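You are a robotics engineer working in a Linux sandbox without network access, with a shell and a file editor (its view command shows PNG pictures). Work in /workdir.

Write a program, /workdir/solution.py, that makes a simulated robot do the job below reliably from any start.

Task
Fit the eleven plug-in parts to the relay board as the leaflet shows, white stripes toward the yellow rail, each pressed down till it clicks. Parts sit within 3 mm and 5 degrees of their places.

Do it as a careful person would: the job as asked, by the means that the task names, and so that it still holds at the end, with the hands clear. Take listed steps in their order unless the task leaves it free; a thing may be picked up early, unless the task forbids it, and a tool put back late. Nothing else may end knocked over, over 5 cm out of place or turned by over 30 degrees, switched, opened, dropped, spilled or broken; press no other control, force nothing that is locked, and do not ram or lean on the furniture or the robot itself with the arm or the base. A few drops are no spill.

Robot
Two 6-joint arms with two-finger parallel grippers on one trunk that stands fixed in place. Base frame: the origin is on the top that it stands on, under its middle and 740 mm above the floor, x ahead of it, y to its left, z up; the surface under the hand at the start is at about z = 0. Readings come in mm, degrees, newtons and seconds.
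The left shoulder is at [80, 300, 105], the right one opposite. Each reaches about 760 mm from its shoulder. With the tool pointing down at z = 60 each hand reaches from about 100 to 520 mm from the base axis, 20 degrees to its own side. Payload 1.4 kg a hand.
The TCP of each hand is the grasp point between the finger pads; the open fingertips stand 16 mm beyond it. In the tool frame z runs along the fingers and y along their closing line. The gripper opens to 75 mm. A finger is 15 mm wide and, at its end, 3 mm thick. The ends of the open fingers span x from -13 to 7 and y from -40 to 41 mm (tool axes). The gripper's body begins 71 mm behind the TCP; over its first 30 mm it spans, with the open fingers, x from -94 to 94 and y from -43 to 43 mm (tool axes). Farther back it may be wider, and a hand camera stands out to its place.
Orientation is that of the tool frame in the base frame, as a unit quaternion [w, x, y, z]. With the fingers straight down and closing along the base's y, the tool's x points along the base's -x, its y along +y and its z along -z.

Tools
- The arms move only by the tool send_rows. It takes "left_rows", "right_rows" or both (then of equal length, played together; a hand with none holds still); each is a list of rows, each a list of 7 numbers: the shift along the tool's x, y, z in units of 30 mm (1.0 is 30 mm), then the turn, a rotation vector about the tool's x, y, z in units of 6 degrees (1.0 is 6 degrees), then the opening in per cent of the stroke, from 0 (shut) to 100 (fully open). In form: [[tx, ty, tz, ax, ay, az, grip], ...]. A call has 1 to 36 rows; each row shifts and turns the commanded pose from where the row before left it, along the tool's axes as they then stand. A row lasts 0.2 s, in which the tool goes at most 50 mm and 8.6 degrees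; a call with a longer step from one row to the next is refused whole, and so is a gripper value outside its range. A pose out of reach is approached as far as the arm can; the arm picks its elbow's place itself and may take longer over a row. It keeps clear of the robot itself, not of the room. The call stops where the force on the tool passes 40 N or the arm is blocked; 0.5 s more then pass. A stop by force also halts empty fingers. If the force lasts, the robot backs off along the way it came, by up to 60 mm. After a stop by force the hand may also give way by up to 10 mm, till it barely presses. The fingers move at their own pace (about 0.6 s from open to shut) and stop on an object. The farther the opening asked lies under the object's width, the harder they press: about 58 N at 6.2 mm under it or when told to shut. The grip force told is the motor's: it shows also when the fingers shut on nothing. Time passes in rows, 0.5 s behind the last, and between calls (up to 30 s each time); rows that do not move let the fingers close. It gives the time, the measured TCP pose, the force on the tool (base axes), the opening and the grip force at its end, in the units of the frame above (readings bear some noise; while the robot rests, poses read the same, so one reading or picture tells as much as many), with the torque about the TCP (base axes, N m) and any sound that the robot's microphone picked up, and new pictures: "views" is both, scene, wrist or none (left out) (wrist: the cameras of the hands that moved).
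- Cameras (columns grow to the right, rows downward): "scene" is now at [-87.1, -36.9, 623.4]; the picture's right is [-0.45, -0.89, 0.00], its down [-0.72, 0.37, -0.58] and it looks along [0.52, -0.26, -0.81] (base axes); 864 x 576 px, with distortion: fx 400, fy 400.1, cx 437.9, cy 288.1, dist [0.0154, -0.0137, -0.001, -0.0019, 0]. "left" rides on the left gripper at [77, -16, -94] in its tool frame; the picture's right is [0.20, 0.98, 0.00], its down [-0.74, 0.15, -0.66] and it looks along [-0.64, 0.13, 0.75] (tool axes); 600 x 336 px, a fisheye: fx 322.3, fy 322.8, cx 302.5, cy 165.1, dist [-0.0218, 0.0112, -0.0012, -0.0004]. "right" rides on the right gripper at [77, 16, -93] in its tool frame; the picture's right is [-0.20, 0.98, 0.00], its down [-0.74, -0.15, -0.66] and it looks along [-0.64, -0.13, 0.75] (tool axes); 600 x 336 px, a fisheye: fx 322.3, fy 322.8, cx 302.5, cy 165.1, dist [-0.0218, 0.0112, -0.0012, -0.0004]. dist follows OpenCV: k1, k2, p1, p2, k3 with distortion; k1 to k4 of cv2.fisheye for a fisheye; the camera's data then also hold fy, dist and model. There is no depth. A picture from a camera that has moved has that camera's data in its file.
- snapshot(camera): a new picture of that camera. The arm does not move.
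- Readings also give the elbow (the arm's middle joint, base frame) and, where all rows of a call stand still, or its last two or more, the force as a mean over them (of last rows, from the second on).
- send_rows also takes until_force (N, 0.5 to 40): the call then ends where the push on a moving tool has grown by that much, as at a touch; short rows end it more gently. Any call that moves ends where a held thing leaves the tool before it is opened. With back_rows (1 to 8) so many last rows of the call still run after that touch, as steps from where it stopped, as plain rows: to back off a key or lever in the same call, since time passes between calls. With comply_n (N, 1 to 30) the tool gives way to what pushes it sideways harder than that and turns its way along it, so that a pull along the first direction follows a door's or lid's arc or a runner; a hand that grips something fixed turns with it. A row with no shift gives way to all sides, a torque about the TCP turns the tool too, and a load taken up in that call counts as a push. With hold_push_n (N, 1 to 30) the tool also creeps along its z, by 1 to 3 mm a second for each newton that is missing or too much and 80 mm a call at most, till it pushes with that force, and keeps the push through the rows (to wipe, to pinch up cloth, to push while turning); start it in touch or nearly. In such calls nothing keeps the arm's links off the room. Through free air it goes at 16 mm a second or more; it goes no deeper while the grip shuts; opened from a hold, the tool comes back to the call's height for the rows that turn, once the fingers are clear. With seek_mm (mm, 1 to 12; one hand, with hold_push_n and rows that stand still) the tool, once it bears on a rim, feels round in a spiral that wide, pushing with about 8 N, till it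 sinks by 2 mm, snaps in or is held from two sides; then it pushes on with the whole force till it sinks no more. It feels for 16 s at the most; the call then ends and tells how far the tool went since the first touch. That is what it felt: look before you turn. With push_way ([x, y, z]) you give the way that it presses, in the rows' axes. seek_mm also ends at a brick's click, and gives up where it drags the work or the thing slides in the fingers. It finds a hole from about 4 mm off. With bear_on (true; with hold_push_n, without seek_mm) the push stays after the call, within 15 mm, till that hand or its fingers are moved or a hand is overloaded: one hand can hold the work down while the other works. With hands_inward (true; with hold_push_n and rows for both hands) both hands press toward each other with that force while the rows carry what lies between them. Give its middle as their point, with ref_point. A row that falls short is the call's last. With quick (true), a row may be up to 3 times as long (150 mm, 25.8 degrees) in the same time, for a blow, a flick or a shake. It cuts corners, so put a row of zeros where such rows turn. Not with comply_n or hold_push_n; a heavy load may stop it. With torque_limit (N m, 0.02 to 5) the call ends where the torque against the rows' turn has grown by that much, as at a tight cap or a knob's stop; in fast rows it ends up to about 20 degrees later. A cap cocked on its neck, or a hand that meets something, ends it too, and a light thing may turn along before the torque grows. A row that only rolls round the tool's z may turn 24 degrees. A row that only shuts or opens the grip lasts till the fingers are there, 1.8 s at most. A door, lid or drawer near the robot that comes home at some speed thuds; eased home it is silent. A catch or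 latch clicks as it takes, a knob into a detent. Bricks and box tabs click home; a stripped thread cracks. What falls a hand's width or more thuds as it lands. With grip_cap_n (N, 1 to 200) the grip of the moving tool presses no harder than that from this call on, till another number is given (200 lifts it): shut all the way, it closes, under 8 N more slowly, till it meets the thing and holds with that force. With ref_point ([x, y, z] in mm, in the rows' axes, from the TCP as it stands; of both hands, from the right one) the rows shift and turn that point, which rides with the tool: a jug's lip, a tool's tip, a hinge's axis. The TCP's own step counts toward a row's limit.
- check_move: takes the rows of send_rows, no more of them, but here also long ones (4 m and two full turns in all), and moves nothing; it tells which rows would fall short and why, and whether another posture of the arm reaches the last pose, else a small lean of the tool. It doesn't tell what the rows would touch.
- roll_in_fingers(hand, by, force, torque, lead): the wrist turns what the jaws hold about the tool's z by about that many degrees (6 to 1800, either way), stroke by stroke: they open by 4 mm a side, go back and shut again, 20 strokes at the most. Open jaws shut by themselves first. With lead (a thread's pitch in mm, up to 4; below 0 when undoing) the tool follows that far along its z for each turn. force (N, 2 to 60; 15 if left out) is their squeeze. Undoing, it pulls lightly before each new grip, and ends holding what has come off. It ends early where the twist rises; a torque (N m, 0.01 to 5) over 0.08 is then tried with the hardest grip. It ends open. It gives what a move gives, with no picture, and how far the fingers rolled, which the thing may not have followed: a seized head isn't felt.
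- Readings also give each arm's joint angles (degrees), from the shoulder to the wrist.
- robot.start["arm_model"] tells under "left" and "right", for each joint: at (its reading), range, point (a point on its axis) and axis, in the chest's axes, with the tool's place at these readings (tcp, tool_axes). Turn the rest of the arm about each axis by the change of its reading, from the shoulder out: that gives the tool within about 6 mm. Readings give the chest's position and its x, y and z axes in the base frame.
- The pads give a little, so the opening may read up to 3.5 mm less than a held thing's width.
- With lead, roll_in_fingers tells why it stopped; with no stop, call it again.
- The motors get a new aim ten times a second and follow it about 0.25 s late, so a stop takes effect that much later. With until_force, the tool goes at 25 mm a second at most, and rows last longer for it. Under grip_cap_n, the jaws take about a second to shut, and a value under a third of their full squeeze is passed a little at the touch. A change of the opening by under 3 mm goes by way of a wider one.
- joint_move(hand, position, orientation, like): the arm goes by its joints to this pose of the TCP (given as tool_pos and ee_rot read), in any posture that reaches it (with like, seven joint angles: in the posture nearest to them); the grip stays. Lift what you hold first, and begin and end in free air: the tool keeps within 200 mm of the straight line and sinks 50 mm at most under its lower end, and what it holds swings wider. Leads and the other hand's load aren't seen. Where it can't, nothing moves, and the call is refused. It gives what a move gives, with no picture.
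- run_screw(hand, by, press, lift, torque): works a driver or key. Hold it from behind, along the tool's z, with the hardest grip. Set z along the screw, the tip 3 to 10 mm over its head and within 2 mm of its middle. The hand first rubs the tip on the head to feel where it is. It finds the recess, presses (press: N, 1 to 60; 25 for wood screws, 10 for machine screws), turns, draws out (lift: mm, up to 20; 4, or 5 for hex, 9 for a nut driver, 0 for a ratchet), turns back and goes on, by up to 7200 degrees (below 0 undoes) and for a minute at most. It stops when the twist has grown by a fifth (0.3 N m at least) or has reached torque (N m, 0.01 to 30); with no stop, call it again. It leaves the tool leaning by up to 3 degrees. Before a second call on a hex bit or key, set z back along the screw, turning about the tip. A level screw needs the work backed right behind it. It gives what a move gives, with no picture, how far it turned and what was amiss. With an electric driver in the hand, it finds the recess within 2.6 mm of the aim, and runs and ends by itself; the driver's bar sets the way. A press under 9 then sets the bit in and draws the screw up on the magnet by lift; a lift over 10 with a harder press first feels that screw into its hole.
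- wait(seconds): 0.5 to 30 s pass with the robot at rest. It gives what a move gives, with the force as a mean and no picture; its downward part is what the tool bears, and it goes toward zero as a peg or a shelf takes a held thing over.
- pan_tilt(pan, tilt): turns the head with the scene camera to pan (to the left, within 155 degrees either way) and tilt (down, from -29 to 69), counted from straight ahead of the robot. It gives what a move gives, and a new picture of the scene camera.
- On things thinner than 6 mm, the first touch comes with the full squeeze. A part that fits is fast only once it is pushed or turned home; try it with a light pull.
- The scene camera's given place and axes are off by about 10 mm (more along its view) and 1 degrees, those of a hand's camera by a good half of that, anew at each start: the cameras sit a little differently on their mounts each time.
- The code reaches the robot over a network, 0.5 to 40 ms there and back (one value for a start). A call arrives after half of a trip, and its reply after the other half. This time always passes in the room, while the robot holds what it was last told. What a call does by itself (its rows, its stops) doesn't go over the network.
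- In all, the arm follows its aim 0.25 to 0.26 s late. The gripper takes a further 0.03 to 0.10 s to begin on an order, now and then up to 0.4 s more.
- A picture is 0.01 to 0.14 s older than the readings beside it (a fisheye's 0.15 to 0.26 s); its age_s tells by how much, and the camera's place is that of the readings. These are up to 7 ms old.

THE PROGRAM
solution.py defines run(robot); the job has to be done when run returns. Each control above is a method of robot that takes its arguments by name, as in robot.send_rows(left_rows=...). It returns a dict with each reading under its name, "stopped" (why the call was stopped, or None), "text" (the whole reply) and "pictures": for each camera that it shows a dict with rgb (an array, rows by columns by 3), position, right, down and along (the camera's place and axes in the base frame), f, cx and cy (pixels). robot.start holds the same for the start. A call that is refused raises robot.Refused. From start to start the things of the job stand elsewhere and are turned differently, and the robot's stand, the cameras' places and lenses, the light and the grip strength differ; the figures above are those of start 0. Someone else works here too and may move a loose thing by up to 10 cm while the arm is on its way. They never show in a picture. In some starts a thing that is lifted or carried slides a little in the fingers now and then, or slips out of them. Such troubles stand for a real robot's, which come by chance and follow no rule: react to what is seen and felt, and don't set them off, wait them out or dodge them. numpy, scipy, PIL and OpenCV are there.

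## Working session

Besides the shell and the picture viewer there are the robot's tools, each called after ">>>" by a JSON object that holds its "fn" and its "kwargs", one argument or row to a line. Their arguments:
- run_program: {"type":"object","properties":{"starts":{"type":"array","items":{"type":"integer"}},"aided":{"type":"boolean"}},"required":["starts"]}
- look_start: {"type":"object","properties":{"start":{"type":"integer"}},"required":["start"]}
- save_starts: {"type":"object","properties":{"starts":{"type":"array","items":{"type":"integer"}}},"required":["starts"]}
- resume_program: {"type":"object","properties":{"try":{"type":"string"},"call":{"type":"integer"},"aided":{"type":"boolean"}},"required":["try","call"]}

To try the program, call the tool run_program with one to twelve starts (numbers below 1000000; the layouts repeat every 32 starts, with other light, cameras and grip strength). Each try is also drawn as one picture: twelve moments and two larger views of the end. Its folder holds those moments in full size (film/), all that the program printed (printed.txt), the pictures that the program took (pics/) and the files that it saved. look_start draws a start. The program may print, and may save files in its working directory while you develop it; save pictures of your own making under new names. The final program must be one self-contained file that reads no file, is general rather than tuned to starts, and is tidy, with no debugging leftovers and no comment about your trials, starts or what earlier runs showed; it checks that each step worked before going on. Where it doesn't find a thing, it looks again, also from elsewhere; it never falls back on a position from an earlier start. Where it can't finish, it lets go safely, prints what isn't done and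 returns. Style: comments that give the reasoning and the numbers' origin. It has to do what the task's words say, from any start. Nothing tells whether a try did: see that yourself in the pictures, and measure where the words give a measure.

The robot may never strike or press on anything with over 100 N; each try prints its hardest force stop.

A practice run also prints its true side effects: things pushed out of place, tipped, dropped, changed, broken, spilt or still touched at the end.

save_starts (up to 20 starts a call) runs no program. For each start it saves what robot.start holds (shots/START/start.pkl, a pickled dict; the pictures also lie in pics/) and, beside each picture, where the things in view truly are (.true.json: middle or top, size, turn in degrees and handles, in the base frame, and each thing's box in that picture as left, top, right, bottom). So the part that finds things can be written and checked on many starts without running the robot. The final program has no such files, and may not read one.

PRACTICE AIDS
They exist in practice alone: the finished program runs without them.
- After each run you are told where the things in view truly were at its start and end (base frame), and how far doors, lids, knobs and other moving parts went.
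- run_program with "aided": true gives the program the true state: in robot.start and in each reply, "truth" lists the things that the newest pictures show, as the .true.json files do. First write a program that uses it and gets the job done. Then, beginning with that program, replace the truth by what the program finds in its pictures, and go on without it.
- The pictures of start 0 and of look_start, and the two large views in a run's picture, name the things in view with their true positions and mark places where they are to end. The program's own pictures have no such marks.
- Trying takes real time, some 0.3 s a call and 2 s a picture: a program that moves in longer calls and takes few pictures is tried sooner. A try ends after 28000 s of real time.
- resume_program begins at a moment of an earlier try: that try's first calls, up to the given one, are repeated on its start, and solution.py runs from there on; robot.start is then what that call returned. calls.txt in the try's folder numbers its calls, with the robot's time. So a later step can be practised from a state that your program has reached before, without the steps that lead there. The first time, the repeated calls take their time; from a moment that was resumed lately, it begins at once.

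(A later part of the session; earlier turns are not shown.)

```bash
cd /workdir; cat src/52_* src/54_* src/60_*
```

```text
# ------------------------------------------------------------------- a part's full pose

class Crop:
    """The piece of a picture round a point, as a camera aimed at that point would show it. It
    scores poses of a part by how well each pixel that the part would cover suits its material."""

    HALF, PITCH = 80, 0.6      # pixels, and mm a pixel at the point's distance

    def __init__(self, picture, point, colour, bodies=()):
        self.picture, self.eye = picture, picture.eye
        self.distance = np.linalg.norm(point - self.eye)
        self.axes, self.focal = axes_along(unit(point - self.eye)), self.distance / self.PITCH
        steps = np.arange(-self.HALF, self.HALF + 1.0)
        self.rays = unit(np.stack(np.meshgrid(steps, steps, self.focal), -1)[:, :, 0]) @ self.axes.T
        pixels = picture.project(self.eye + self.rays)
        rgb = picture.sample(picture.rgb, pixels)
        # Nothing can be told where a known body is in front, or behind in the part's own colour.
        few = self.rays[::2, ::2]
        bodies = [*picture.fingers, *bodies]
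        depth, body, material, _ = (a.reshape(*few.shape[:2], -1) for a in cast(bodies, self.eye, few.reshape(-1, 3)))
        alike = np.isin(material, [MATERIAL[name] for name in LOOKS_LIKE.get(colour, (colour,))])
        hidden = (depth < self.distance - 15) | ((body >= 0) & (body < len(picture.fingers)) & (depth < self.distance + 15))

        def widened(mask, by=5):
            return cv2.dilate(cv2.resize(mask.astype(np.float32), rgb.shape[:2]), np.ones((by, by)))

        on_block = widened(material == MATERIAL["pink"], 25)
        own, bench, pink = loose_likeness(rgb, colour, on_block), likeness(rgb, "bench"), likeness(rgb, "pink")
        white = likeness(rgb, "white") * (1 - own)
        alike, shown = widened(alike), picture.shows(pixels, 1)
        doubtful = np.maximum(widened(hidden) * (1 - own * (1 - alike)), 0)
        self.own = own * (1 - alike) * shown
        ground = np.maximum(bench, 0.7 * pink * on_block) * (1 - own)
        other = np.clip(1 - own - ground - white, 0, 1)
        maps = np.zeros((len(MATERIAL), *own.shape), np.float32)
        maps[MATERIAL[colour]] = self.own + 0.15 * own * alike - ground - 0.9 * white - 0.4 * other
        maps[MATERIAL["white"]] = 2.5 * white - 1.5 * own - ground - 0.2 * other
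        maps[MATERIAL["metal"]] = 0.8 * (white + other) - 0.5 * own - 0.6 * ground
        maps[MATERIAL["pins"]] = 0.5 * (white + other) + 0.4 * own - 0.2 * ground
        maps[MATERIAL["hole"]] = 2.5 * ramp(-rgb[..., 1], -60, -40) * (1 - 0.6 * own) - 0.3 * own - ground - white
        maps *= shown * (1 - doubtful)
        maps[:, [0, -1]] = maps[:, :, [0, -1]] = -0.5
        self.maps, self.white = maps, white * (1 - doubtful) * shown
        self.telling = shown * (1 - doubtful) * (1 - 0.85 * alike)

    def seeds(self):
        """Rays to the thickest patches of the part's colour, the most central first."""
        thick = cv2.GaussianBlur(self.own, (0, 0), 8 / self.PITCH)
        rows, columns = np.nonzero((thick == cv2.dilate(thick, np.ones((21, 21)))) & (thick > 0.12))
        order = np.argsort(np.hypot(rows - self.HALF, columns - self.HALF))
        return self.rays[rows[order], columns[order]]

    def scores(self, kind, rotations, middles, count):
        """Scores of many poses, from `count` points of the nearest aspect; mm2 that suit."""
        points, materials, areas = kind.aspects
        offsets = middles - self.eye
        aspect = (np.einsum("nji,nj->ni", rotations, offsets) @ SIGHT_LINES.T).argmax(1)
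        to_camera = (np.swapaxes(rotations, 1, 2) @ self.axes).astype(np.float32)
        local = points[aspect, :count] @ to_camera + (offsets @ self.axes).astype(np.float32)[:, None]
        pixels = (local[..., :2] * (self.focal / local[..., 2:]) + (self.HALF + 0.5)).astype(np.int32)
        np.clip(pixels, 0, 2 * self.HALF, out=pixels)
        values = self.maps[materials[aspect, :count], pixels[..., 1], pixels[..., 0]]
        return values.mean(1) * areas[aspect] * self.distance ** 2 / (offsets ** 2).sum(1)

    def likeliest(self, kind, frame, shifts, axis, angles, pivot):
        """The best of the poses that a frame takes by these shifts and turns about an axis."""
        turned = np.array([twisted(frame, np.r_[0, 0, 0, np.radians(angle) * axis], pivot) for angle in angles])
        rotations = np.repeat(turned[:, :3, :3], len(shifts), 0)
        middles = ((turned @ [*kind.shape.middle, 1])[:, None, :3] + shifts).reshape(-1, 3)
        best = self.scores(kind, rotations, middles, 400).argmax()
        return pose(rotations[best], middles[best] - rotations[best] @ kind.shape.middle)

    def score(self, kind, frame):
        """The exact score of one pose, the best that it could be, and the stripe's area seen."""
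        _, body, material, _ = cast([(kind.shape, frame)], self.eye, self.rays.reshape(-1, 3))
        covered = np.flatnonzero(body == 0)
        values = self.maps.reshape(len(MATERIAL), -1)[material[covered], covered]
        on_stripe = covered[material[covered] == MATERIAL["white"]]
        sums = values.sum(), self.telling.ravel()[covered].sum(), self.white.ravel()[on_stripe].sum()
        return np.array(sums) * self.PITCH ** 2


# What else in the models has a part's colour.
LOOKS_LIKE = {"black": ("black", "finger", "hole"), "green": ("green", "pcb", "header"),
              "yellow": ("yellow", "rail")}


def first_guesses(kind, crop, ray, ground):
    """All attitudes in steps of 15 degrees, each resting where the ray meets the part's middle.
    The ray may miss that by 6 mm, so the flat ones, which are likeliest, are also tried beside it."""
    spins = np.array([about_z(angle) for angle in range(0, 360, 15)])
    aimed = np.array([axes_along(line).T for line in SIGHT_LINES[::2]])
    askew = (axes_along(ray) @ spins[:, None] @ aimed).reshape(-1, 3, 3)
    flat = (spins[:, None] @ kind.lying).reshape(-1, 3, 3)
    beside = unit(crop.distance * ray + grid_in((-6, -6, 0), (6, 6, 0), 3) @ axes_along(ray).T)
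    rotations = np.vstack([askew, np.repeat(flat, len(beside), 0)])
    rays = np.vstack([np.tile(ray, (len(askew), 1)), np.tile(beside, (len(flat), 1))])
    heights = -(rotations[:, 2] @ (kind.shape.hull - kind.shape.middle).T).min(1)
    level = ground(crop.eye + ray * (12 - crop.eye[2]) / min(ray[2], -0.1))
    reach = (heights + level - crop.eye[2]) / np.minimum(rays[:, 2], -0.1)
    return rotations, crop.eye + rays * reach[:, None]


def twins(crop, rotations, middles):
    """A box looks much the same in its 24 attitudes: these of each pose, and shifted a little."""
    attitudes = (rotations[:, None] @ BOX_TURNS).reshape(-1, 3, 3)
    shifts = grid_in((-6, -6, 0), (6, 6, 0), 3) @ crop.axes.T
    return np.repeat(attitudes, len(shifts), 0), (np.repeat(middles, 24, 0)[:, None] + shifts).reshape(-1, 3)


def climb(rate, rotations, middles, stages, rng):
    """Keep the best poses and let each try random small changes. A stage is (poses kept, tries
    of each, points scored, spread in mm, spread in degrees)."""
    for keep, tries, count, shift, angle in stages:
        best = np.argsort(-rate(rotations, middles, count))
        if keep < 100:
            best = distinct(rotations, middles, best, keep)
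        rotations, middles = rotations[best[:keep]], middles[best[:keep]]
        for _ in range(3):
            changes = rng.normal(size=(len(middles), tries, 6)) * rng.uniform(0.2, 1.3, (len(middles), tries, 1))
            changes[:, 0] = 0
            changes[:, 1::3, 3:] = 0
            changes[:, 2::3, 3:5] = 0
            turns = Rotation.from_rotvec(np.radians(angle) * changes[..., 3:].reshape(-1, 3)).as_matrix()
            tried = (turns @ np.repeat(rotations, tries, 0), (middles[:, None] + shift * changes[..., :3]).reshape(-1, 3))
            best = rate(*tried, count).reshape(-1, tries).argmax(1) + tries * np.arange(len(middles))
            rotations, middles = tried[0][best], tried[1][best]
    rates = rate(rotations, middles, 400)
    best = distinct(rotations, middles, np.argsort(-rates), len(rates))
    return rotations[best], middles[best], rates[best]


def distinct(rotations, middles, order, most):
    """The first poses in this order that differ from all before them by 20 degrees or 6 mm."""
    kept = []
    while len(order) and len(kept) < most:
        kept.append(order[0])
        cosines = ((rotations[order] * rotations[kept[-1]]).sum((1, 2)) - 1) / 2
        order = order[(cosines < 0.94) | (np.linalg.norm(middles[order] - middles[kept[-1]], axis=1) > 6)]
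    return np.array(kept)


def laid_flat(kind, frame, ground):
    """The nearest pose in which the part lies flat, if the given one is close to it."""
    up = frame[2, :3]
    lying = max(kind.lying, key=lambda rotation: rotation[2] @ up)
    axes = turn_between(frame[:3, :3] @ lying[2], UP) @ frame[:3, :3]
    middle = apply(frame, kind.shape.middle)
    flat = pose(axes, middle - axes @ kind.shape.middle)
    corners = apply(flat, kind.shape.hull)
    feet = corners[corners[:, 2] < corners[:, 2].min() + 1]
    drop = ground(feet).min() - corners[:, 2].min()
    return shifted(flat, drop * UP) if lying[2] @ up > np.cos(np.radians(12)) and abs(drop) < 8 else None


class Guess:
    """A pose of a part that has been fitted to the edges in some crops, and its merit."""

    def __init__(self, kind, frame, resting, crops, bodies, prior=None):
        self.kind, self.resting, self.start = kind, resting, frame
        if prior is None:
            prior = stiffness([4, 4, 1], [0.7, 0.7, 8]) if resting else stiffness(4, 6)
        self.fit = Fit([crop.picture for crop in crops], kind.shape, frame, prior, (5, 4, 3, 2, 2), bodies)
        self.pose, self.middle = self.fit.pose, apply(self.fit.pose, kind.shape.middle)
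        area, most, self.stripe = sum(crop.score(kind, self.pose) for crop in crops)
        self.filled = min(area / max(most, 100), 1)
        self.merit = (area + most * 0.3 * self.fit.share) / len(crops) * (1.02 if resting else 1)


def locate(kinds, pictures, point, bodies, ground):
    """Guesses, best first, at the part that the pictures show near a point. `ground` gives the
    height of what it may rest on; `bodies` are the known things around it."""
    crops = [Crop(picture, point, kinds[0].colour, bodies) for picture in pictures]
    lead = max(crops, key=lambda crop: crop.own.sum())
    rng, found = np.random.default_rng(0), []
    for kind in kinds:
        def rate(rotations, middles, count, kind=kind):
            corners = (kind.shape.hull - kind.shape.middle) @ np.swapaxes(rotations, 1, 2) + middles[:, None]
            hovering = np.abs((corners[..., 2] - ground(corners)).min(1))
            suits = sum(crop.scores(kind, rotations, middles, count) for crop in crops) / len(crops)
            return suits - 6 * np.clip(hovering - 1.5, 0, 15)

        for ray in lead.seeds()[:1]:
            fine = [(14, 18, 400, 1.0, 3), (10, 18, 400, 0.5, 2)]
            first = climb(rate, *first_guesses(kind, lead, ray, ground),
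                          [(500, 5, 64, 2.5, 5), (60, 10, 160, 1.5, 5), fine[0]], rng)
            starts = map(np.concatenate, zip(first, twins(lead, first[0][:2], first[1][:2])))
            found += [(merit, kind, pose(rotation, middle - rotation @ kind.shape.middle))
                      for rotation, middle, merit in zip(*climb(rate, *starts, [(40, 10, 160, 1.5, 4), *fine], rng))]
    found.sort(key=lambda entry: -entry[0])
    guesses = []
    for merit, kind, frame in found[:6]:
        if merit > max(0.85 * found[0][0], 30):
            flat = laid_flat(kind, frame, ground)
            guesses.append(Guess(kind, frame, False, crops, bodies))
            if flat is not None:
                guesses.append(Guess(kind, flat, True, crops, bodies))
    return sorted(guesses, key=lambda guess: -guess.merit)

# ------------------------------------------------------------------------ spotting parts

PART_COLOURS = ("black", "purple", "red", "yellow", "blue", "orange", "green")


class Spot:
    """A patch of a part's colour that has not yet been looked at closely."""

    def __init__(self, colour, point, area):
        self.colour, self.middle, self.area = colour, point, area

    def block(self):
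        return Block(pose(position=self.middle * [1, 1, 0]), (0, 0, -50), (0, 0, 20), 26)


def in_good_view(picture, point, margin):
    """Whether a point is seen steeply and closely enough to tell what lies there."""
    offset = point - picture.eye
    return (picture.shows(picture.project(point), margin) and unit(offset)[2] < -0.45
            and offset @ picture.pose[:3, 2] > 0 and np.linalg.norm(offset) < (380 if picture.fisheye else 1400))


def coloured_patches(picture, bodies, ground):
    """Spots that have a part's size and colour and that none of the known bodies explains."""
    columns, rows = np.meshgrid(*(np.arange(1, size, 3) for size in picture.size))
    rays = picture.rays(np.dstack([columns, rows])).reshape(-1, 3)
    _, body, material, _ = (a.reshape(*rows.shape, -1) for a in cast([*bodies, *picture.fingers], picture.eye, rays))
    smooth = cv2.GaussianBlur(picture.rgb, (0, 0), 0.7)
    brush = np.ones((5, 5) if picture.fisheye else (3, 3))

    def widened(mask):
        mask = cv2.dilate(mask.astype(np.uint8), brush)
        return cv2.resize(mask, tuple(picture.size), interpolation=cv2.INTER_NEAREST) > 0

    calm = np.maximum(np.maximum(likeness(smooth, "bench"), likeness(smooth, "pink")), widened(body >= 0))
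    spots = []
    for colour in PART_COLOURS:
        # The leaflet shows parts of every colour, and the glare on an orange part is yellow.
        alike = [MATERIAL[name] for name in ("paper", "finger", "orange", *LOOKS_LIKE.get(colour, (colour,)))]
        mask = ((likeness(smooth, colour) > 0.5) & ~widened(np.isin(material, alike))).astype(np.uint8)
        mask = cv2.morphologyEx(cv2.morphologyEx(mask, cv2.MORPH_CLOSE, brush), cv2.MORPH_OPEN, brush)
        _, labels, stats, middles = cv2.connectedComponentsWithStats(mask)
        depths = cv2.distanceTransform(mask, cv2.DIST_L2, 3)
        for label in np.flatnonzero(stats[1:, 4] > 20) + 1:
            point = picture.on_level(middles[label], 12 + ground(picture.on_level(middles[label], 12)))
            scale = np.linalg.norm(point - picture.eye) / picture.focal[0]
            area, patch = stats[label, 4] * scale ** 2, labels == label
            if not (in_good_view(picture, point, 12) and 80 < area < 2600 and stats[label, 2:4].max() * scale < 90):
                continue
            thickness = depths[patch].max() * scale
            around = calm[cv2.dilate(patch.astype(np.uint8), np.ones((11, 11))) > mask].mean()
            # Shadows and the robot are dark too, but thinner or lighter (over 50) than the
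            # buzzer, or they run out of the picture.
            inside = picture.shows(np.array([stats[label, :2], stats[label, :2] + stats[label, 2:4]]), 2).all()
            if (thickness > 7.5 and around > 0.55 and np.median(smooth[patch, 1]) < 50 and inside
                    if colour == "black" else thickness > 3.5 and around > 0.2):
                spots.append(Spot(colour, point, area))
    return spots

# --------------------------------------------------------------------- the work place

def attitude(pitch, tilt, spin):
    """Tool axes at heading 0: fingers pitched outward, tilted sideways, and spun about themselves."""
    return about_y(-pitch) @ about_x(tilt) @ np.diag([-1.0, 1, -1]) @ about_z(spin)


ATTITUDES = np.array([attitude(*angles) for angles in itertools.product(
    range(-30, 76, 15), range(-45, 46, 15), range(-110, 111, 22))])
LEANING = np.array([attitude(pitch, 0, spin) for pitch in (-42, -20, 0, 25, 45) for spin in (-90, 0, 90)])
BENCH_GRID = np.stack(np.meshgrid(np.arange(-100, 950, 10.0), np.arange(-1100, 800, 10.0), 0.0,
                                  indexing="ij"), -1)[:, :, 0]


def arm_blocks(arm, posture):
    tool, joints, _ = arm.chain(posture)
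    return ([post(*arm.base[:2], 48, 165), Block(tool, (-94, -62, -100), (5, 62, 16), 3),
             rod(joints[5], apply(tool, (-44, 0, -100)), 42),
             rod(apply(tool, (-20, 0, -125)), apply(tool, palm_spheres(arm.hand)[-1, :3]), 22)]
            + [rod(joints[i], joints[i + 1], 48) for i in (1, 2, 3)])


class Cell:
    """The robot together with what it has seen of its work place."""

    # No part stands higher than this (a relay is 38 mm tall); the hands travel above it.
    PART_HEIGHT = 40.0

    def __init__(self, robot):
        self.robot = robot
        self.arms = {hand: Arm(robot, hand) for hand in BASES}
        self.survey = Survey(self.arms)
        self.tints, self.bare = {}, np.zeros(BENCH_GRID.shape[:2], bool)
        self.board = self.leaflet = self.wall = None
        self.clear_now, self.seen_unclearly, self.calibrated = self.bare, False, set()
        self.kitting, self.spots, self.parts, self.fitted = [], [], [], {}

    # ---- pictures

    def develop(self, data, arm=None):
        """A camera's data as a picture with a calibrated pose and balanced colours."""
        picture = Picture(data, arm)
        self.survey.place(picture)
        if self.tints.get(picture.camera) is None:
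            # The strip between the arms' bases is bench; the scene camera then shows the rest.
            x, y = BENCH_GRID[..., 0], BENCH_GRID[..., 1]
            bench = self.bare if arm else (x > 85) & (x < 330) & (np.abs(y) < 260)
            self.tints[picture.camera] = picture.bench_tint(BENCH_GRID[bench])
        tint = self.tints[picture.camera]
        picture.balance(log_chroma(BENCH_COLOUR) if tint is None else tint)
        if not arm:
            pixels = picture.project(BENCH_GRID)
            picture.bare = picture.shows(pixels) & (likeness(picture.sample(picture.rgb, pixels), "bench") > 0.5)
            self.bare |= picture.bare
        return picture

    def snap(self, arm):
        """A picture of a hand's camera. Each sight of the board improves the calibration."""
        arm.come_to_rest()
        picture = self.develop(self.robot.snapshot(camera=arm.hand)["pictures"][arm.hand], arm)
        corners = apply(self.board.pose, BOARD.corners)
        in_view = picture.shows(picture.project(corners)) & ((corners - picture.eye) @ picture.pose[:3, 2] > 0)
        if arm in self.calibrated and not arm.load and in_view.mean() > 0.25:
            fit = Fit([picture], BOARD, self.board.pose, stiffness(5, 1), (10, 7, 4, 2, 2), self.bodies([self.board]))
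            if fit.share > 0.5 and fit.matched > 120:
                self.survey.add(picture, fit, self.board)
                self.survey.solve([picture], wary=True)
        return picture

    def overlook(self, point):
        """A picture of the scene camera, turned toward a point on the bench."""
        tilt = np.degrees(np.arctan2(620, np.hypot(*point[:2]) + 85))
        reply = self.robot.pan_tilt(pan=float(heading_of(point)), tilt=float(min(tilt, 68)))
        return self.develop(reply["pictures"]["scene"])

    # ---- obstacles

    def obstacles(self, arm, without=(), alone=False):
        """Blocks for all that stands on the bench, the wall, and the rest of the robot. `alone`
        takes the other arm to be drawn back by then."""
        board, leaflet, doubt = self.board.pose, self.leaflet.pose, self.leaflet.doubt
        neck = twisted(np.eye(4), self.survey.stands["scene"], np.zeros(3))
        blocks = [post(*neck[:2, 3], 56, 60), post(*neck[:2, 3], 32, 130), rod(*apply(neck, [(0, 0, 96), (-178, 0, 600)]), 26),
                  *(Block(pose(each.stand[:3, :3], each.base), (-38, -102, -50), (38, 102, 20))
                    for each in self.arms.values()),
                  Block(board, (-1500, self.wall, -100), (1500, self.wall + 500, 1500), 12),
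                  Block(leaflet @ CARD, (-210, 0, 0), (210, 12, 296), doubt),
                  Block(leaflet, (-210 - doubt, -96.5, -50), (210 + doubt, 96.5 + doubt, 3)),
                  Block(leaflet, (-100, 0, 0), (100, 96.5, 200), doubt)]
        sideways = np.array([1, 1, 0]) * self.board.doubt
        blocks += [Block(board, low - sideways, high + sideways) for low, high in BOARD_LIMITS]
        blocks += [thing.block() for thing in (*self.kitting, *self.parts, *self.fitted.values(), *self.spots)
                   if thing not in without]
        for other in self.arms.values():
            if other is not arm:
                blocks += arm_blocks(other, PARKED[other.hand] if alone else other.posture)
        return blocks

    def bodies(self, without=()):
        return [thing.body for thing in (self.board, self.leaflet, *self.kitting, *self.parts, *self.fitted.values())
                if thing not in without]

    def ground(self, points):
        """Height of the flat surface under each point: bench, kitting block, plate or PCB."""
        heights = np.zeros(np.shape(points)[:-1])
        slabs = [(self.board.pose, (147, 90), 4), (self.board.pose, (125, 88), PCB_TOP)]
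        for frame, half, top in slabs + [(block.pose, (85, 70), 12) for block in self.kitting]:
            local = np.abs((points[..., :2] - frame[:2, 3]) @ frame[:2, :2])
            heights = np.where((local[..., 0] < half[0]) & (local[..., 1] < half[1]), top, heights)
        return heights

    def room(self, arm, without=(), travel=False, alone=False):
        return Room(arm, self.obstacles(arm, without, alone) + [flat_top(self.PART_HEIGHT if travel else 0)])

    def bare_places(self):
        """Free places on the bench where the hands can stand in the most attitudes: one for
        each arm, and two for both."""
        inner = cv2.erode(self.bare.astype(np.uint8), np.ones((7, 7))) > 0
        points = BENCH_GRID[::3, ::3][inner[::3, ::3]]
        blocks = self.obstacles(None, alone=True)
        free = gaps(blocks, points[:, None] + UP, np.zeros(1), 90).min(1)
        points, free = points[free > 40], free[free > 40]
        scopes = []
        for arm in self.arms.values():
            headings = np.array([about_z(heading_of(point - arm.base)) for point in points])
            tools = np.tile(np.eye(4), (len(points), len(LEANING), 1, 1))
            tools[..., :3, :3] = headings[:, None] @ LEANING
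            tools[..., :3, 3] = points[:, None] + 14 * UP - 8 * tools[..., :3, 2]
            costs = hold_costs(self.room(arm, alone=True), tools, 30.0, 5)
            scopes.append((1 / costs).sum(1) * (1 + free / 90))
        places = []
        for scope in (*scopes, *[np.minimum(*scopes) + 0.1 * np.sqrt(np.prod(scopes, 0))] * 2):
            scope = scope * np.all([np.linalg.norm(points - place, axis=1) > 80 for place in places] + [scope > 0], 0)
            if scope.any():
                places.append(points[scope.argmax()])
        return places

    # ---- moving

    def way_to(self, arm, posture, opening=None, alone=False):
        wide = arm.load.width if arm.load else max(arm.opening if opening is None else opening, arm.width)
        if arm.spare(posture) < 0 or own_gaps(arm, posture[None], wide)[0] < 0:
            return None
        room = self.room(arm, travel=True, alone=alone)
        return room.route(arm.posture, posture, wide, arm.load and arm.load.spheres)

    def can_go(self, arm, posture, opening=None):
        return self.way_to(arm, posture, opening, alone=True) is not None

    def go(self, arm, posture, opening=None):
        """Swing to a posture by a free way, and come to rest there."""
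        for other in self.arms.values():
            if other is not arm and not other.parked:
                self.park(other)
        arm.parked = False
        for _ in range(3):
            way = self.way_to(arm, posture, opening)
            if way is None:
                raise Setback("no free way")
            arrived = arm.swing(way, opening=opening, rest=1)
            self.check_grip(arm)
            if arrived:
                return
            if arm.reply["stopped"]:
                break
        raise Setback(f"the {arm.hand} arm did not arrive: {arm.reply['stopped']}")

    def check_grip(self, arm):
        """If the part has left the fingers, it is sought under them."""
        load = arm.load
        if load and (arm.width < min(4, load.width - 5) or "left the" in (arm.reply["stopped"] or "")):
            arm.load = None
            self.spots.append(Spot(load.kind.colour, arm.tool[:3, 3] * [1, 1, 0] + 12 * UP, 500))
            raise Setback(f"the {load.kind.name} has slipped out")

    def park(self, arm):
        way = self.room(arm, travel=True).route(arm.posture, PARKED[arm.hand], STROKE)
        if way is None or not arm.swing(way, opening=STROKE):
            raise Setback(f"the {arm.hand} arm cannot be drawn back")
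        arm.parked = True

    def viewpoints(self, arm, point, distances, above=0.2):
        """Free postures in which the camera sees a point `above` (radians) the picture's middle,
        clear of the open fingers. Gives them with the unit vectors from the point to the camera,
        and with a merit for a near and open view."""
        mount = self.survey.mount(arm.hand)
        sight = mount[:3, :3] @ [0, -np.sin(above), np.cos(above)]
        axes = about_z(heading_of(point - arm.base)) @ ATTITUDES
        tools = np.tile(np.eye(4), (len(distances), len(axes), 1, 1))
        tools[..., :3, :3] = axes
        for row, distance in zip(tools, distances):
            row[:, :3, 3] = point - axes @ (mount[:3, 3] + distance * sight)
        tools = tools.reshape(-1, 4, 4)
        postures, toward = arm.postures_for(tools), -tools[:, :3, :3] @ sight
        ranges = np.repeat(distances, len(axes))
        keep = np.flatnonzero((arm.spare(postures) > 7) & (toward[:, 2] > 0.3))
        # Close to the point the line of sight may graze things; it is less open then.
        blocks = [block for block in self.obstacles(arm, alone=True) if block.distance(point) > 2]
        lines = point + toward[keep, None] * np.linspace(20, 130, 12)[:, None]
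        openness = gaps(blocks, lines, np.zeros(12), 15).min(1)
        free = (openness > 0) & (self.room(arm, travel=True, alone=True).clearance(postures[keep], STROKE) > 10)
        free &= own_gaps(arm, postures[keep], STROKE) > 16
        keep = keep[free]
        return postures[keep], toward[keep], 4 * openness[free] - 0.4 * ranges[keep]

    # ---- calibration

    def find_fixtures(self, picture):
        """Board, leaflet and wall from a scene picture, as far as they show."""
        # A whole board scores 1.6 to 1.9 and a whole leaflet 1.4 to 1.8.
        if self.board is None:
            frame, score = find_pattern(picture, BOARD_PATTERN, np.array([350.0, -100]), 400,
                                        np.arange(-180, 180, 7.5))
            if score < 1.0:
                return
            self.board = Thing("board", BOARD, frame, doubt=15)
        fit = Fit([picture], BOARD, self.board.pose, stiffness(25, 2), (5, 4, 3, 2, 2))
        if fit.share > 0.4:
            self.survey.add(picture, fit, self.board)
            self.survey.solve([picture])
        yaws = heading_of(self.board.pose[:, 0]) + np.arange(-30, 31, 5)
        frame, score = find_pattern(picture, LEAFLET_PATTERN, apply(self.board.pose, (0, 270, 0)), 250, yaws)
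        if score > 1.0:
            self.leaflet = Thing("leaflet", LEAFLET, frame, doubt=self.board.doubt + 8)
        if self.leaflet:
            # Where the wall's foot is hidden, take it to be right behind the leaflet.
            behind = apply(inverse(self.board.pose) @ self.leaflet.pose, (0, 96.5, 0))[1]
            self.wall = wall_distance(picture, self.board.pose) or self.wall or behind

    def sight_fingers(self, picture):
        """The fingers' outline tells how the camera sits on its mount. True if it was found."""
        fit = fit_fingers(picture)
        if fit.share > 0.4:
            self.survey.add(picture, fit)
            self.survey.solve([picture])
        return fit.share > 0.4

    def sight_board(self, picture):
        """Fit the board in a hand's picture and add that to the survey; None if it fails."""
        others = self.bodies([self.board])
        prior = stiffness(20, 4)
        fit = Fit([picture], BOARD, self.board.pose, prior, (6, 4, 2, 2), others)
        if fit.share < 0.55:
            yaws = heading_of(self.board.pose[:, 0]) + np.arange(-12, 13, 4)
            frame, _ = find_pattern(picture, BOARD_PATTERN, self.board.pose[:3, 3], 70, yaws)
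            again = Fit([picture], BOARD, frame, prior, (16, 12, 9, 6, 4, 3, 2, 2), others)
            fit = max(fit, again, key=lambda f: f.matched)
        if fit.share < 0.45 or fit.matched < 60:
            return None
        self.survey.add(picture, fit, self.board)
        self.survey.solve([picture])
        return fit

    def calibrate(self, arm, count):
        """Look at the board in postures that differ as much as they can."""
        postures, toward, merit = self.viewpoints(arm, apply(self.board.pose, (0, 0, PCB_TOP + 10)), (220, 290), 0.1)
        merit = 100 * toward[:, 2] + merit / 2
        used, seen = np.empty((0, 6)), 0
        while seen < count and len(used) < min(count + 4, len(postures)):
            novelty = np.linalg.norm((postures[:, None] - used) * [2, 1, 1, 1, 1, 0.5], axis=2)
            posture = postures[np.argmax(merit + novelty.min(1, initial=200) * (seen > 0)
                                         - 1000 * (novelty < 15).any(1))]
            used = np.vstack([used, posture])
            if not self.can_go(arm, posture, STROKE):
                continue
            self.go(arm, posture, STROKE)
            picture = self.snap(arm)
            if len(used) <= 2:
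                self.sight_fingers(picture)
            seen += self.sight_board(picture) is not None
        if seen < 2:
            raise Setback(f"the {arm.hand} hand's camera cannot make out the board")
        return seen
```

```bash
cd /workdir; cat src/64_* src/70_* src/72_*
```

```text
# ------------------------------------------------------------- keeping track of the parts

class Inventory(Cell):
    """Finds the loose parts, and keeps what is known of them up to date."""

    def on_bench(self, points):
        """Whether points are in front of the wall, near the board, and within an arm's length."""
        x, y, _ = np.moveaxis(apply(inverse(self.board.pose), points), -1, 0)
        reach = np.min([np.linalg.norm(points - arm.base, axis=-1) for arm in self.arms.values()], 0)
        return (np.abs(x) < 620) & (y > -400) & (y < self.wall - 20) & (reach > 60) & (reach < 830)

    def unhidden(self, picture, point, without=()):
        """Whether a part at this point would show well."""
        if not in_good_view(picture, point, 25 if picture.fisheye else 15):
            return False
        distance, ray = np.linalg.norm(point - picture.eye), unit(point - picture.eye)
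        fan = unit(point + 12 * np.vstack([axes_along(ray).T, -axes_along(ray).T]) - picture.eye)
        if (cast(picture.fingers, picture.eye, fan)[1] >= 0).any():
            return False
        line = point - ray * np.arange(20, distance - 100, 15)[:, None]
        arms = [arm for arm in self.arms.values() if arm.hand != picture.camera]
        return (cast(self.bodies(without), picture.eye, ray[None])[0][0] > distance - 15
                and all(block.distance(line).min(initial=99) > 20
                        for arm in arms for block in arm_blocks(arm, arm.posture)))

    def notice(self, picture, held=(), sure=None):
        """Bring the spots and the parts (but for one that is `sure`) up to date where this
        picture shows the bench."""
        if picture.fisheye:
            for thing in (*self.kitting, self.leaflet):
                self.refit(picture, thing)
        for part in list(self.parts):
            if part is not sure and self.unhidden(picture, part.middle, [part]):
                rings = picture.project(part.middle + np.array([5, 10, 15])[:, None, None] * SIGHT_LINES[::6])
                if loose_likeness(picture.sample(picture.rgb, rings), part.kind.colour).mean() < 0.05:
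                    self.parts.remove(part)
        found = [spot for spot in coloured_patches(picture, [*self.bodies(), *held], self.ground)
                 if self.on_bench(spot.middle)]
        # A known part's edge may show beside its model, the more so from far away.
        found = [spot for spot in found if not any(
            part.kind.colour == spot.colour and np.linalg.norm(part.middle - spot.middle) < (16 if picture.fisheye else 35)
            for part in (*self.parts, *self.fitted.values()))]
        self.spots = [old for old in self.spots if not self.unhidden(picture, old.middle) and not any(
            new.colour == old.colour and np.linalg.norm(new.middle - old.middle) < 45 for new in found)]
        for spot in sorted(found, key=lambda spot: -spot.area):
            # A stripe can cut a part's patch in two.
            if not any(other.colour == spot.colour and np.linalg.norm(other.middle - spot.middle) < 26
                       for other in self.spots):
                self.spots.append(spot)

    def refit(self, picture, thing):
        """Set a kitting block or the leaflet right, as far as a hand's picture shows its edges."""
        if thing.block().distance(picture.eye) > 300:
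            return
        if thing.shape is KITTING_BLOCK:
            self.seek_block(picture, thing, 110)
        reaches = (20, 14, 10, 6, 3, 2) if thing.doubt > 4 else (8, 5, 3, 2)
        fit = Fit([picture], thing.shape, thing.pose, thing.prior(thing.doubt, 0.3 * thing.doubt, 1, 0.3),
                  reaches, self.bodies([thing]))
        if fit.share > 0.4 and fit.matched > 15:
            thing.pose = pose(about_z(heading_of(fit.pose[:, 0])), fit.pose[:3, 3] * [1, 1, 0])
            thing.doubt = max(0.5 * thing.doubt, 1.5 if thing.shape is KITTING_BLOCK else 4)

    def seek_block(self, picture, block, reach):
        """Move a kitting block to where the picture clearly suits it better. Gives the score
        there: 1.5 if all of the block shows."""
        place, yaw = block.pose[:2, 3], heading_of(block.pose[:, 0])
        here = lay_template(picture, BLOCK_PATTERN, place - 9, place + 9, [yaw], 3)[0].max()
        frame, score = find_pattern(picture, BLOCK_PATTERN, place, reach, yaw + np.arange(-90, 90, 7.5))
        if score > max(here + (0.1 if block.doubt > 4 else 0.4), 0.55):
            block.pose, block.doubt = frame, 10
        return score

    def look_round(self):
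        """Draw the arms back and look over the whole bench with the head. Gives the kitting
        blocks that did not show well."""
        for arm in self.arms.values():
            if not arm.parked:
                self.park(arm)
        pictures = [self.overlook(apply(self.board.pose, (x, -60, 0))) for x in (0, -300, 300)]
        self.find_fixtures(pictures[0])
        unclear = []
        for side, picture in zip((-1, 1), pictures[1:]):
            self.survey.place(picture)
            beside = self.board.pose @ pose(position=(300 * side, 0, 0))
            known = [block for block in self.kitting if np.linalg.norm(block.middle - beside[:3, 3]) < 300]
            block = known[0] if known else Thing("kitting block", KITTING_BLOCK, beside, doubt=10)
            score = self.seek_block(picture, block, 200)
            if score > 0.4 and not known:
                self.kitting.append(block)
            if 0.4 < score < 1.35 and block.doubt > 4:
                unclear.append(block)
        self.clear_now = np.any([picture.bare for picture in pictures], 0)
        for picture in pictures:
            self.notice(picture)
        return unclear

    def look_down(self, arm, point):
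        """Take note of what a hand's camera sees round a point, from as steeply as it can."""
        postures, toward, merit = self.viewpoints(arm, point + 12 * UP, (220, 280), 0.2)
        for choice in np.argsort(-150 * toward[:, 2] - merit)[:5]:
            if self.can_go(arm, postures[choice], STROKE):
                self.go(arm, postures[choice], STROKE)
                picture = self.snap(arm)
                self.notice(picture)
                return picture
        return None

    def nearest_arm(self, point):
        """The right arm, which has the board, takes all that it reaches as well as the left."""
        return min(self.arms.values(), key=lambda arm: np.linalg.norm(point - arm.base)
                   + (0 if arm is self.fitter else 90))

    @property
    def fitter(self):
        return min(self.arms.values(), key=lambda arm: np.linalg.norm(self.board.middle - arm.base))

    def inspect(self, spot, arm=None):
        """Look at a spot from two sides or more, till it is clear what lies there, and how."""
        arm, point = arm or self.nearest_arm(spot.middle), spot.middle
        kinds = [kind for kind in KINDS.values() if kind.colour == spot.colour]
        pictures, tried, best = [], np.empty((0, 3)), None
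        for _ in range(6):
            postures, toward, merit = self.viewpoints(arm, point, (150, 185, 230, 280, 340), 0.25)
            if not len(postures):
                break
            novelty = np.linalg.norm(toward[:, None] - tried, axis=2).min(1, initial=2)
            merit += 70 * np.minimum(novelty, 1.1) - 60 * np.abs(toward[:, 2] - (0.75 if pictures else 0.95))
            if best and best.kind.striped and best.stripe < 25:
                merit += 80 * toward @ best.pose[:3, 2]
            order = np.argsort(0.1 * np.abs(postures - arm.posture).max(1) - merit)[:8]
            choice = next((index for index in order if self.can_go(arm, postures[index], STROKE)), None)
            if choice is None:
                break
            tried = np.vstack([tried, toward[choice]])
            self.go(arm, postures[choice], STROKE)
            picture = self.snap(arm)
            self.notice(picture)
            near = [other.middle for other in self.spots
                    if other.colour == spot.colour and np.linalg.norm(other.middle - point) < 125]
            if near:
                seen_at = min(near, key=lambda middle: np.linalg.norm(middle - point))
                if np.linalg.norm(seen_at - point) > 30:
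                    # It is not where it was, so the earlier pictures no longer hold.
                    pictures, tried, best = [], tried[:0], None
                point = point if best else seen_at
            elif len(tried) > 1 and not (best and best.filled > 0.5):
                break
            if not in_good_view(picture, point, 35):
                continue
            pictures = pictures[-2:] + [picture]
            guesses = locate(kinds, pictures, point, self.bodies(), self.ground)
            best = guesses[0] if guesses else None
            if best and best.filled > 0.5:
                point = best.middle
            if best and len(pictures) > 1 and is_clear(guesses, len(tried)):
                return self.enter(best, pictures)
        self.seen_unclearly = not len(tried) or bool(best and best.filled > 0.5)
        self.forget_spots(spot.colour, point)
        return None

    def forget_spots(self, colour, point):
        self.spots = [spot for spot in self.spots
                      if spot.colour != colour or np.linalg.norm(spot.middle - point) > 28]

    def enter(self, guess, pictures):
        """Take a part into the list. It also serves the survey as a landmark."""
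        part = Thing(guess.kind, guess.kind.shape, guess.start if guess.resting else guess.pose, guess.resting, 1.0)
        part.pose = guess.pose
        for picture in pictures:
            fit = Fit([picture], part.shape, part.pose, stiffness(3, 2), (6, 4, 3, 2, 2), self.bodies())
            if fit.share > 0.5:
                self.survey.add(picture, fit, part)
        self.survey.solve(pictures)
        self.parts.append(part)
        self.forget_spots(guess.kind.colour, part.middle)
        self.notice(pictures[-1])
        return part


def is_clear(guesses, looks):
    """Whether the best guess fits well, shows its stripe, and has no rival. After more looks
    less is asked, as a part in a corner never shows whole."""
    best, patience = guesses[0], 0.06 * max(looks - 2, 0)

    def differs(guess):
        angle = angle_of(inverse(best.pose) @ guess.pose)
        if not best.kind.striped:
            angle = min(angle, angle_of(about_z(180) @ (inverse(best.pose) @ guess.pose)[:3, :3]))
        return guess.kind is not best.kind or angle > 20

    rival = max([guess.merit for guess in guesses if differs(guess)], default=0)
    return (best.filled > 0.72 - patience and best.fit.share > 0.5 - patience
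            and rival < (0.94 + patience / 3) * best.merit
            and (best.stripe > 25 or not best.kind.striped or looks > 3))

# ---------------------------------------------------------------------- choosing a grasp

# How far the fingers lean from a part's upright, about their closing line. Close over the bench
# the hand can lean 38 degrees toward its heel, and 53 toward its camera if the fingertips are
# 19 mm up. So only one lean lets it stand a thin part up.
STANDING_UP = -52.5
LEANS = [*range(-180, -60, 15), *range(-60, 61, 5), *range(75, 180, 15), STANDING_UP]


def sides_of(kind):
    """The pairs of faces that the fingers can close on: heading of the faces, their middle, the
    width across them, their length, and their lowest and highest z."""
    solids = [points for material, points in kind.shape.solids if material == kind.colour]
    body = solids[0] if kind.striped else np.vstack(solids)
    (wide, deep, _), heights = np.ptp(body, axis=0), (body[:, 2].min(), body[:, 2].max())
    sides = [(heading, np.zeros(3), *((wide, deep) if heading % 180 else (deep, wide)), heights)
             for heading in (0, 90, 180, 270)]
    if kind.name == "buzzer":
        # Its can is round: the pads meet it along a line, from any side.
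        can = solids[1]
        sides += [(heading, can.mean(0) * [1, 1, 0], np.ptp(can[:, 0]), 8, (heights[1], can[:, 2].max()))
                  for heading in range(0, 360, 30)]
    return sides


class Grasps:
    """All grasps on a kind of part: the tool's poses in the part's frame, the widths held, and
    costs that rise as the pads get less to hold. `seating` ones stay above a socket's rim."""

    def __init__(self, kind):
        rim = next(seat_of(name, kind)[1] for name in PARTS if PARTS[name] == kind.name)
        entries = [entry for side in sides_of(kind) for lean in LEANS for entry in self.on_side(side, lean, rim)]
        self.frames, self.widths, self.costs, self.seating = (np.array(column) for column in zip(*entries))

    @staticmethod
    def on_side(side, lean, rim):
        """For one lean, the best place of the fingertips under each set of limits."""
        heading, middle, width, length, (bottom, top) = side
        on_can = middle.any()
        if on_can and (abs(lean) > 50 or lean % 10):
            return
        axes = about_y(lean) @ np.diag([-1.0, 1, -1])
        face, tips = (np.array(list(itertools.product(np.arange(-half, half + 0.1, step), [0], heights)))
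                      for half, step, heights in ((length / 2 - 0.5, 1.0, np.arange(bottom + 0.5, top, 1.0)),
                                                  (length / 2 // 1 + 3, 1.0, np.arange(bottom - 2, top, 0.75))))
        x, _, z = np.moveaxis((face - tips[:, None]) @ axes, -1, 0)
        # The pad is 14 mm wide and is counted from 1 to 26 mm behind the fingertip.
        covered = (x > -8) & (x < 6) & (z < -1) & (z > -26)
        area = covered.sum(1)
        merit = np.minimum(area, 240) + 0.1 * area - 14 * np.abs(covered @ face[:, 0]) / np.maximum(area, 1)
        outline = tips[:, None] + np.array([(5.6, 0, 0), (-6.6, 0, 0), (-29.6, 0, -29)]) @ axes.T
        lowest, farthest = outline[..., 2].min(1), (-np.sign(lean) * outline[..., 0]).max(1)
        above_rim = lowest > max(rim + 1.5, bottom + 1 if on_can else 0)
        standing, lying = lowest > 2, farthest < length / 2 - (0.5 if length < 10 else 2)
        shallow = np.where(covered, z, 0).min(1) > -10
        limits = [above_rim] * (abs(lean) <= 60) + [standing & shallow] * (abs(lean) <= 60 and lean % 10 == 0)
        if abs(lean) >= 30 and not on_can:
            limits += [above_rim & lying] * (abs(lean) <= 60) + [lying] * (lean % 15 == 0)
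        if lean == STANDING_UP:
            limits = [lying & (tips[:, 2] > 18.5)]
        for best in {np.argmax(np.where(limit, merit, -999)) for limit in limits}:
            if area[best] >= 36 and merit[best] > 10:
                frame = pose(about_z(heading), middle) @ pose(axes, tips[best] - FINGERTIP * axes[:, 2])
                yield frame, width, 12 / np.sqrt(area[best]), above_rim[best] and abs(lean) <= 60


def hold_costs(room, tools, widths, play, steepest=0.3):
    """For tool poses of any array shape, the cost of holding a part there with the fingers
    `play` mm off each side; infinite where the arm cannot get there or something is in the way."""
    arm = room.arm
    postures = arm.postures_for(tools)
    spare = arm.spare(postures)
    costs = np.full(spare.shape, np.inf)
    possible = (spare > 3) & (tools[..., 2, 2] < -steepest)
    possible[possible] = (carried(tools[possible], room.palm)[..., 2] - room.palm[:, 3]).min(1) > room.PALM_MARGIN
    widths = np.broadcast_to(widths, spare.shape)
    for width in np.unique(widths[possible]):
        chosen = possible & (widths == width)
        found = room.gaps(postures[chosen], width + 2 * play, most=12)
        own = own_gaps(arm, postures[chosen], width + 2 * play)
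        # The last block is the bench, which the fingertips may graze.
        gap = np.minimum(found[:, :-1].min(1), (own - 1) / 3)
        costs[chosen] = np.where((gap > 0.2) & (found[:, -1] > 0.1), 2.5 / (np.maximum(gap, 0) + 1), np.inf)
    # The arm is surer with its joints off their ends and its fingers near upright.
    return costs + 0.08 * np.maximum(15 - spare, 0) + 1.5 * (1 + tools[..., 2, 2])


def push_costs(arm, tools, seats):
    """To press a part home (with 17 N or so) the command goes far past the arm. The robot lets
    it do that only as far as the arm itself could go."""
    postures = arm.postures_for(tools)
    aims = postures + arm.strain(postures, -17 * UP, seats[:, :3, 3])
    return np.clip(-0.08 * own_gaps(arm, aims, 20), 0, 4) + np.clip(-0.3 * arm.spare(aims), 0, 4)


grasps_on = functools.cache(Grasps)


def way_out(room, tool, opening, load=None, distance=40):
    """The end of the freest straight way from a tool pose, or None. Empty fingers leave a part
    sideways to their closing line; a load goes straight up where the arm can do that."""
    back, up = -tool[:3, 2], UP if load else unit(UP - tool[:3, 1] * tool[2, 1])
    found = []
    for rank, way in enumerate((up, unit(up + back), back)):
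        line = np.array([shifted(tool, step * way) for step in np.linspace(0, distance, 9)])
        postures = room.arm.postures_for(line)
        free = room.clearance(postures, opening, load and load.spheres, most=4)
        if room.arm.spare(postures).min() > 1.5 and free[1:].min() > min(free[0], 1) - 0.5:
            found.append((free[1:].mean() - rank * (1 if load else 0.1), rank, line[-1]))
    return max(found)[2] if found else None


def squared_up(in_tool, grasp):
    """Closing, the pads turn a part's faces square to them and bring it to their middle."""
    across, point = in_tool[:3, :3] @ grasp[:3, 1], apply(in_tool @ grasp, (0, 0, 8))
    return twisted(in_tool, np.r_[0, -point[1], 0, rotvec_of(turn_between(across, [0, 1, 0]))], point)


class Load:
    """A part in a hand: its pose in the tool frame, and the width at which it is held."""

    def __init__(self, kind, in_tool, width):
        self.kind, self.in_tool, self.width = kind, in_tool, width

    @property
    def spheres(self):
        return shape_spheres(self.kind.shape, self.in_tool)

    def body(self, tool):
        return self.kind.shape, tool @ self.in_tool

# ---------------------------------------------------------------- parts that lie awkwardly

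FINE_ATTITUDES = np.array([attitude(*angles) for angles in itertools.product(
    np.arange(-45, 83, 7.5), range(-45, 46, 15), range(-110, 111, 10))])


def rough_grasps(room, part):
    """Grasps that are only good for fetching a part: on any two opposite faces, and up to 35
    degrees askew. Gives (cost, tool pose, room that the part needs between the fingers)."""
    arm, shape, kind = room.arm, part.shape, part.kind
    body = np.vstack([points for material, points in shape.solids if material == kind.colour])
    bulk = grid_in(shape.low, shape.high, 3)
    bulk = np.vstack([bulk[shape.distance(bulk) < 0.5], shape.hull])
    steps = np.array(list(itertools.product(np.arange(-14, 14.1, 2), [0], np.arange(-16, 13, 1.5))))
    tools, widths, costs = [], [], []
    for axes in about_z(heading_of(part.middle - arm.base)) @ FINE_ATTITUDES:
        closing = np.abs(axes[:, 1] @ part.pose[:3, :3])
        across = closing.argmax()
        tool = pose(axes, part.middle - FINGERTIP * axes[:, 2])
        if closing[across] < 0.81 or arm.spare(arm.postures_for(shifted(tool, -14 * axes[:, 2]))) < 0:
            continue
        to_tool, covered = inverse(tool) @ part.pose, []
        for end in (shape.low, shape.high):
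            low, high = np.where(np.arange(3) == across, end, [body.min(0) + 1, body.max(0) - 1])
            x, _, z = np.moveaxis(apply(to_tool, grid_in(low, high, 2)) - steps[:, None], -1, 0)
            covered.append(4 * ((np.abs(x + 0.6) < 6) & (z < FINGERTIP - 1.5) & (z > -10)).sum(1))
        area = np.minimum(*covered)
        x, y, z = np.moveaxis(apply(to_tool, bulk) - steps[area > 18, None], -1, 0)
        passed = (z < FINGERTIP + 1) & (x < 8) & (x > -9 - 0.85 * np.maximum(14 - z, 0))
        near, far = np.where(passed, y, 99).min(1), np.where(passed, y, -99).max(1)
        places = steps[area > 18] + np.outer((near + far) / 2, [0, 1, 0])
        tools += [shifted(tool, axes @ place) for place in places]
        widths += list(2 * np.ceil((far - near) / 2))
        costs += list(16 / np.sqrt(area[area > 18]) + 12 * (1 - closing[across]) + (across == 2))
    if not tools:
        return []
    tools, widths, costs = np.array(tools), np.array(widths), np.array(costs)
    tips = np.array([carried(tools, np.array([(x, 0, FINGERTIP)]))[:, 0, 2] for x in (-6.6, 5.4)]).min(0)
    keep = np.flatnonzero((tips - np.abs(tools[:, 2, 1]) * (widths / 2 + 4) > 0.5) & (widths < STROKE - 8)
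                          & (arm.spare(arm.postures_for(tools)) > 3))
    keep = np.random.default_rng(0).permutation(keep)[:15000]
    costs = costs[keep] + hold_costs(room, tools[keep], widths[keep], 1.5)
    return [(costs[i], tools[keep[i]], widths[keep[i]]) for i in np.argsort(costs)[:300] if costs[i] < np.inf]


def drag_shifts(room, part):
    """Shifts along the bench that a part has room for, the most useful first: away from what
    stands around it, and to between 230 and 600 mm from the arm's base."""
    outline = shape_spheres(part.shape, shifted(part.pose, 1.5 * UP))[:, :3]
    blocks = [block for block in room.blocks[:-1] if block.distance(part.middle * [1, 1, 0] + outline[:, 2].min() * UP)
              > 1.6 or block.distance(part.middle) < 0]
    found = []
    for heading, length in itertools.product(range(0, 360, 15), (30, 45, 65)):
        shift = length * about_z(heading)[:, 0]
        free = gaps(blocks, outline + np.linspace(0, 1, 8)[:, None, None] * shift, 0, 20).min(1)
        reach = np.linalg.norm((part.middle + shift - room.arm.base)[:2])
        if free[1:].min() > min(free[0], 2) - 0.2:
            found.append((free[-1] - 0.6 * max(reach - 600, 230 - reach, 0) - 0.05 * length, heading, length, shift))
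    return [entry[-1] for entry in sorted(found, reverse=True)]


def drag_touches(room, part, shift):
    """Tool poses in which the shut fingertips bear on a part's top and can make the shift."""
    arm, eye = room.arm, part.middle + 900 * UP
    rays = unit(part.middle + grid_in((-24, -24, 0), (24, 24, 0), 2) - eye)
    depth, body, _, normal = cast([part.body], eye, rays)
    points = eye + rays * depth[:, None]
    on_top = (body == 0) & (normal[:, 2] > 0.7)
    on_top &= points[:, 2] > points[on_top, 2].max(initial=0) - (4 if part.resting else 12)
    inset = cv2.distanceTransform(on_top.reshape(25, 25).astype(np.uint8), cv2.DIST_L2, 3).ravel() * 2
    points, inset = points[inset > 3], inset[inset > 3]
    # Pressed behind its middle, a part is less ready to tip; but the tips must stay on it.
    offsets = (points - part.middle) @ about_z(heading_of(shift))
    merit = np.minimum(inset, 6) - 0.1 * np.abs(offsets[:, 0] + 5) - 0.5 * np.abs(offsets[:, 1])
    points, merit = points[merit > merit.max(initial=-99) - 5], merit[merit > merit.max(initial=-99) - 5]
    axes = about_z(heading_of(part.middle - arm.base)) @ FINE_ATTITUDES
    axes = axes[(axes[:, 2, 0] < 0.15 - 0.9 * axes[:, 2, 2]) & (axes[:, 2, 0] > -0.9)]
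    corners = axes @ np.array([(x, y, FINGERTIP - 1) for x in (-6.6, 5.4) for y in (-2.9, 2.9)]).T
    weights = np.exp(-corners[:, 2:] / 0.7)
    tools = np.tile(np.eye(4), (len(points), len(axes), 1, 1))
    tools[..., :3, :3] = axes
    tools[..., :3, 3] = points[:, None] - (corners * weights).sum(2) / weights.sum(2)
    costs = np.repeat(-0.3 * merit, len(axes))
    tools = tools.reshape(-1, 4, 4)
    keep = np.flatnonzero(arm.spare(arm.postures_for(tools)) > 3)
    keep = np.random.default_rng(0).permutation(keep)[:4000]
    tools, costs = tools[keep], costs[keep]
    # The hand follows the part down if that gives way.
    for move in (0 * UP, shift / 2 - 3 * UP, shift - 5 * UP):
        costs = costs + hold_costs(room, pose(position=move) @ tools, 0.0, 0, steepest=0.1) / 3
    return [tools[i] for i in np.argsort(costs)[:40] if costs[i] < np.inf]
```

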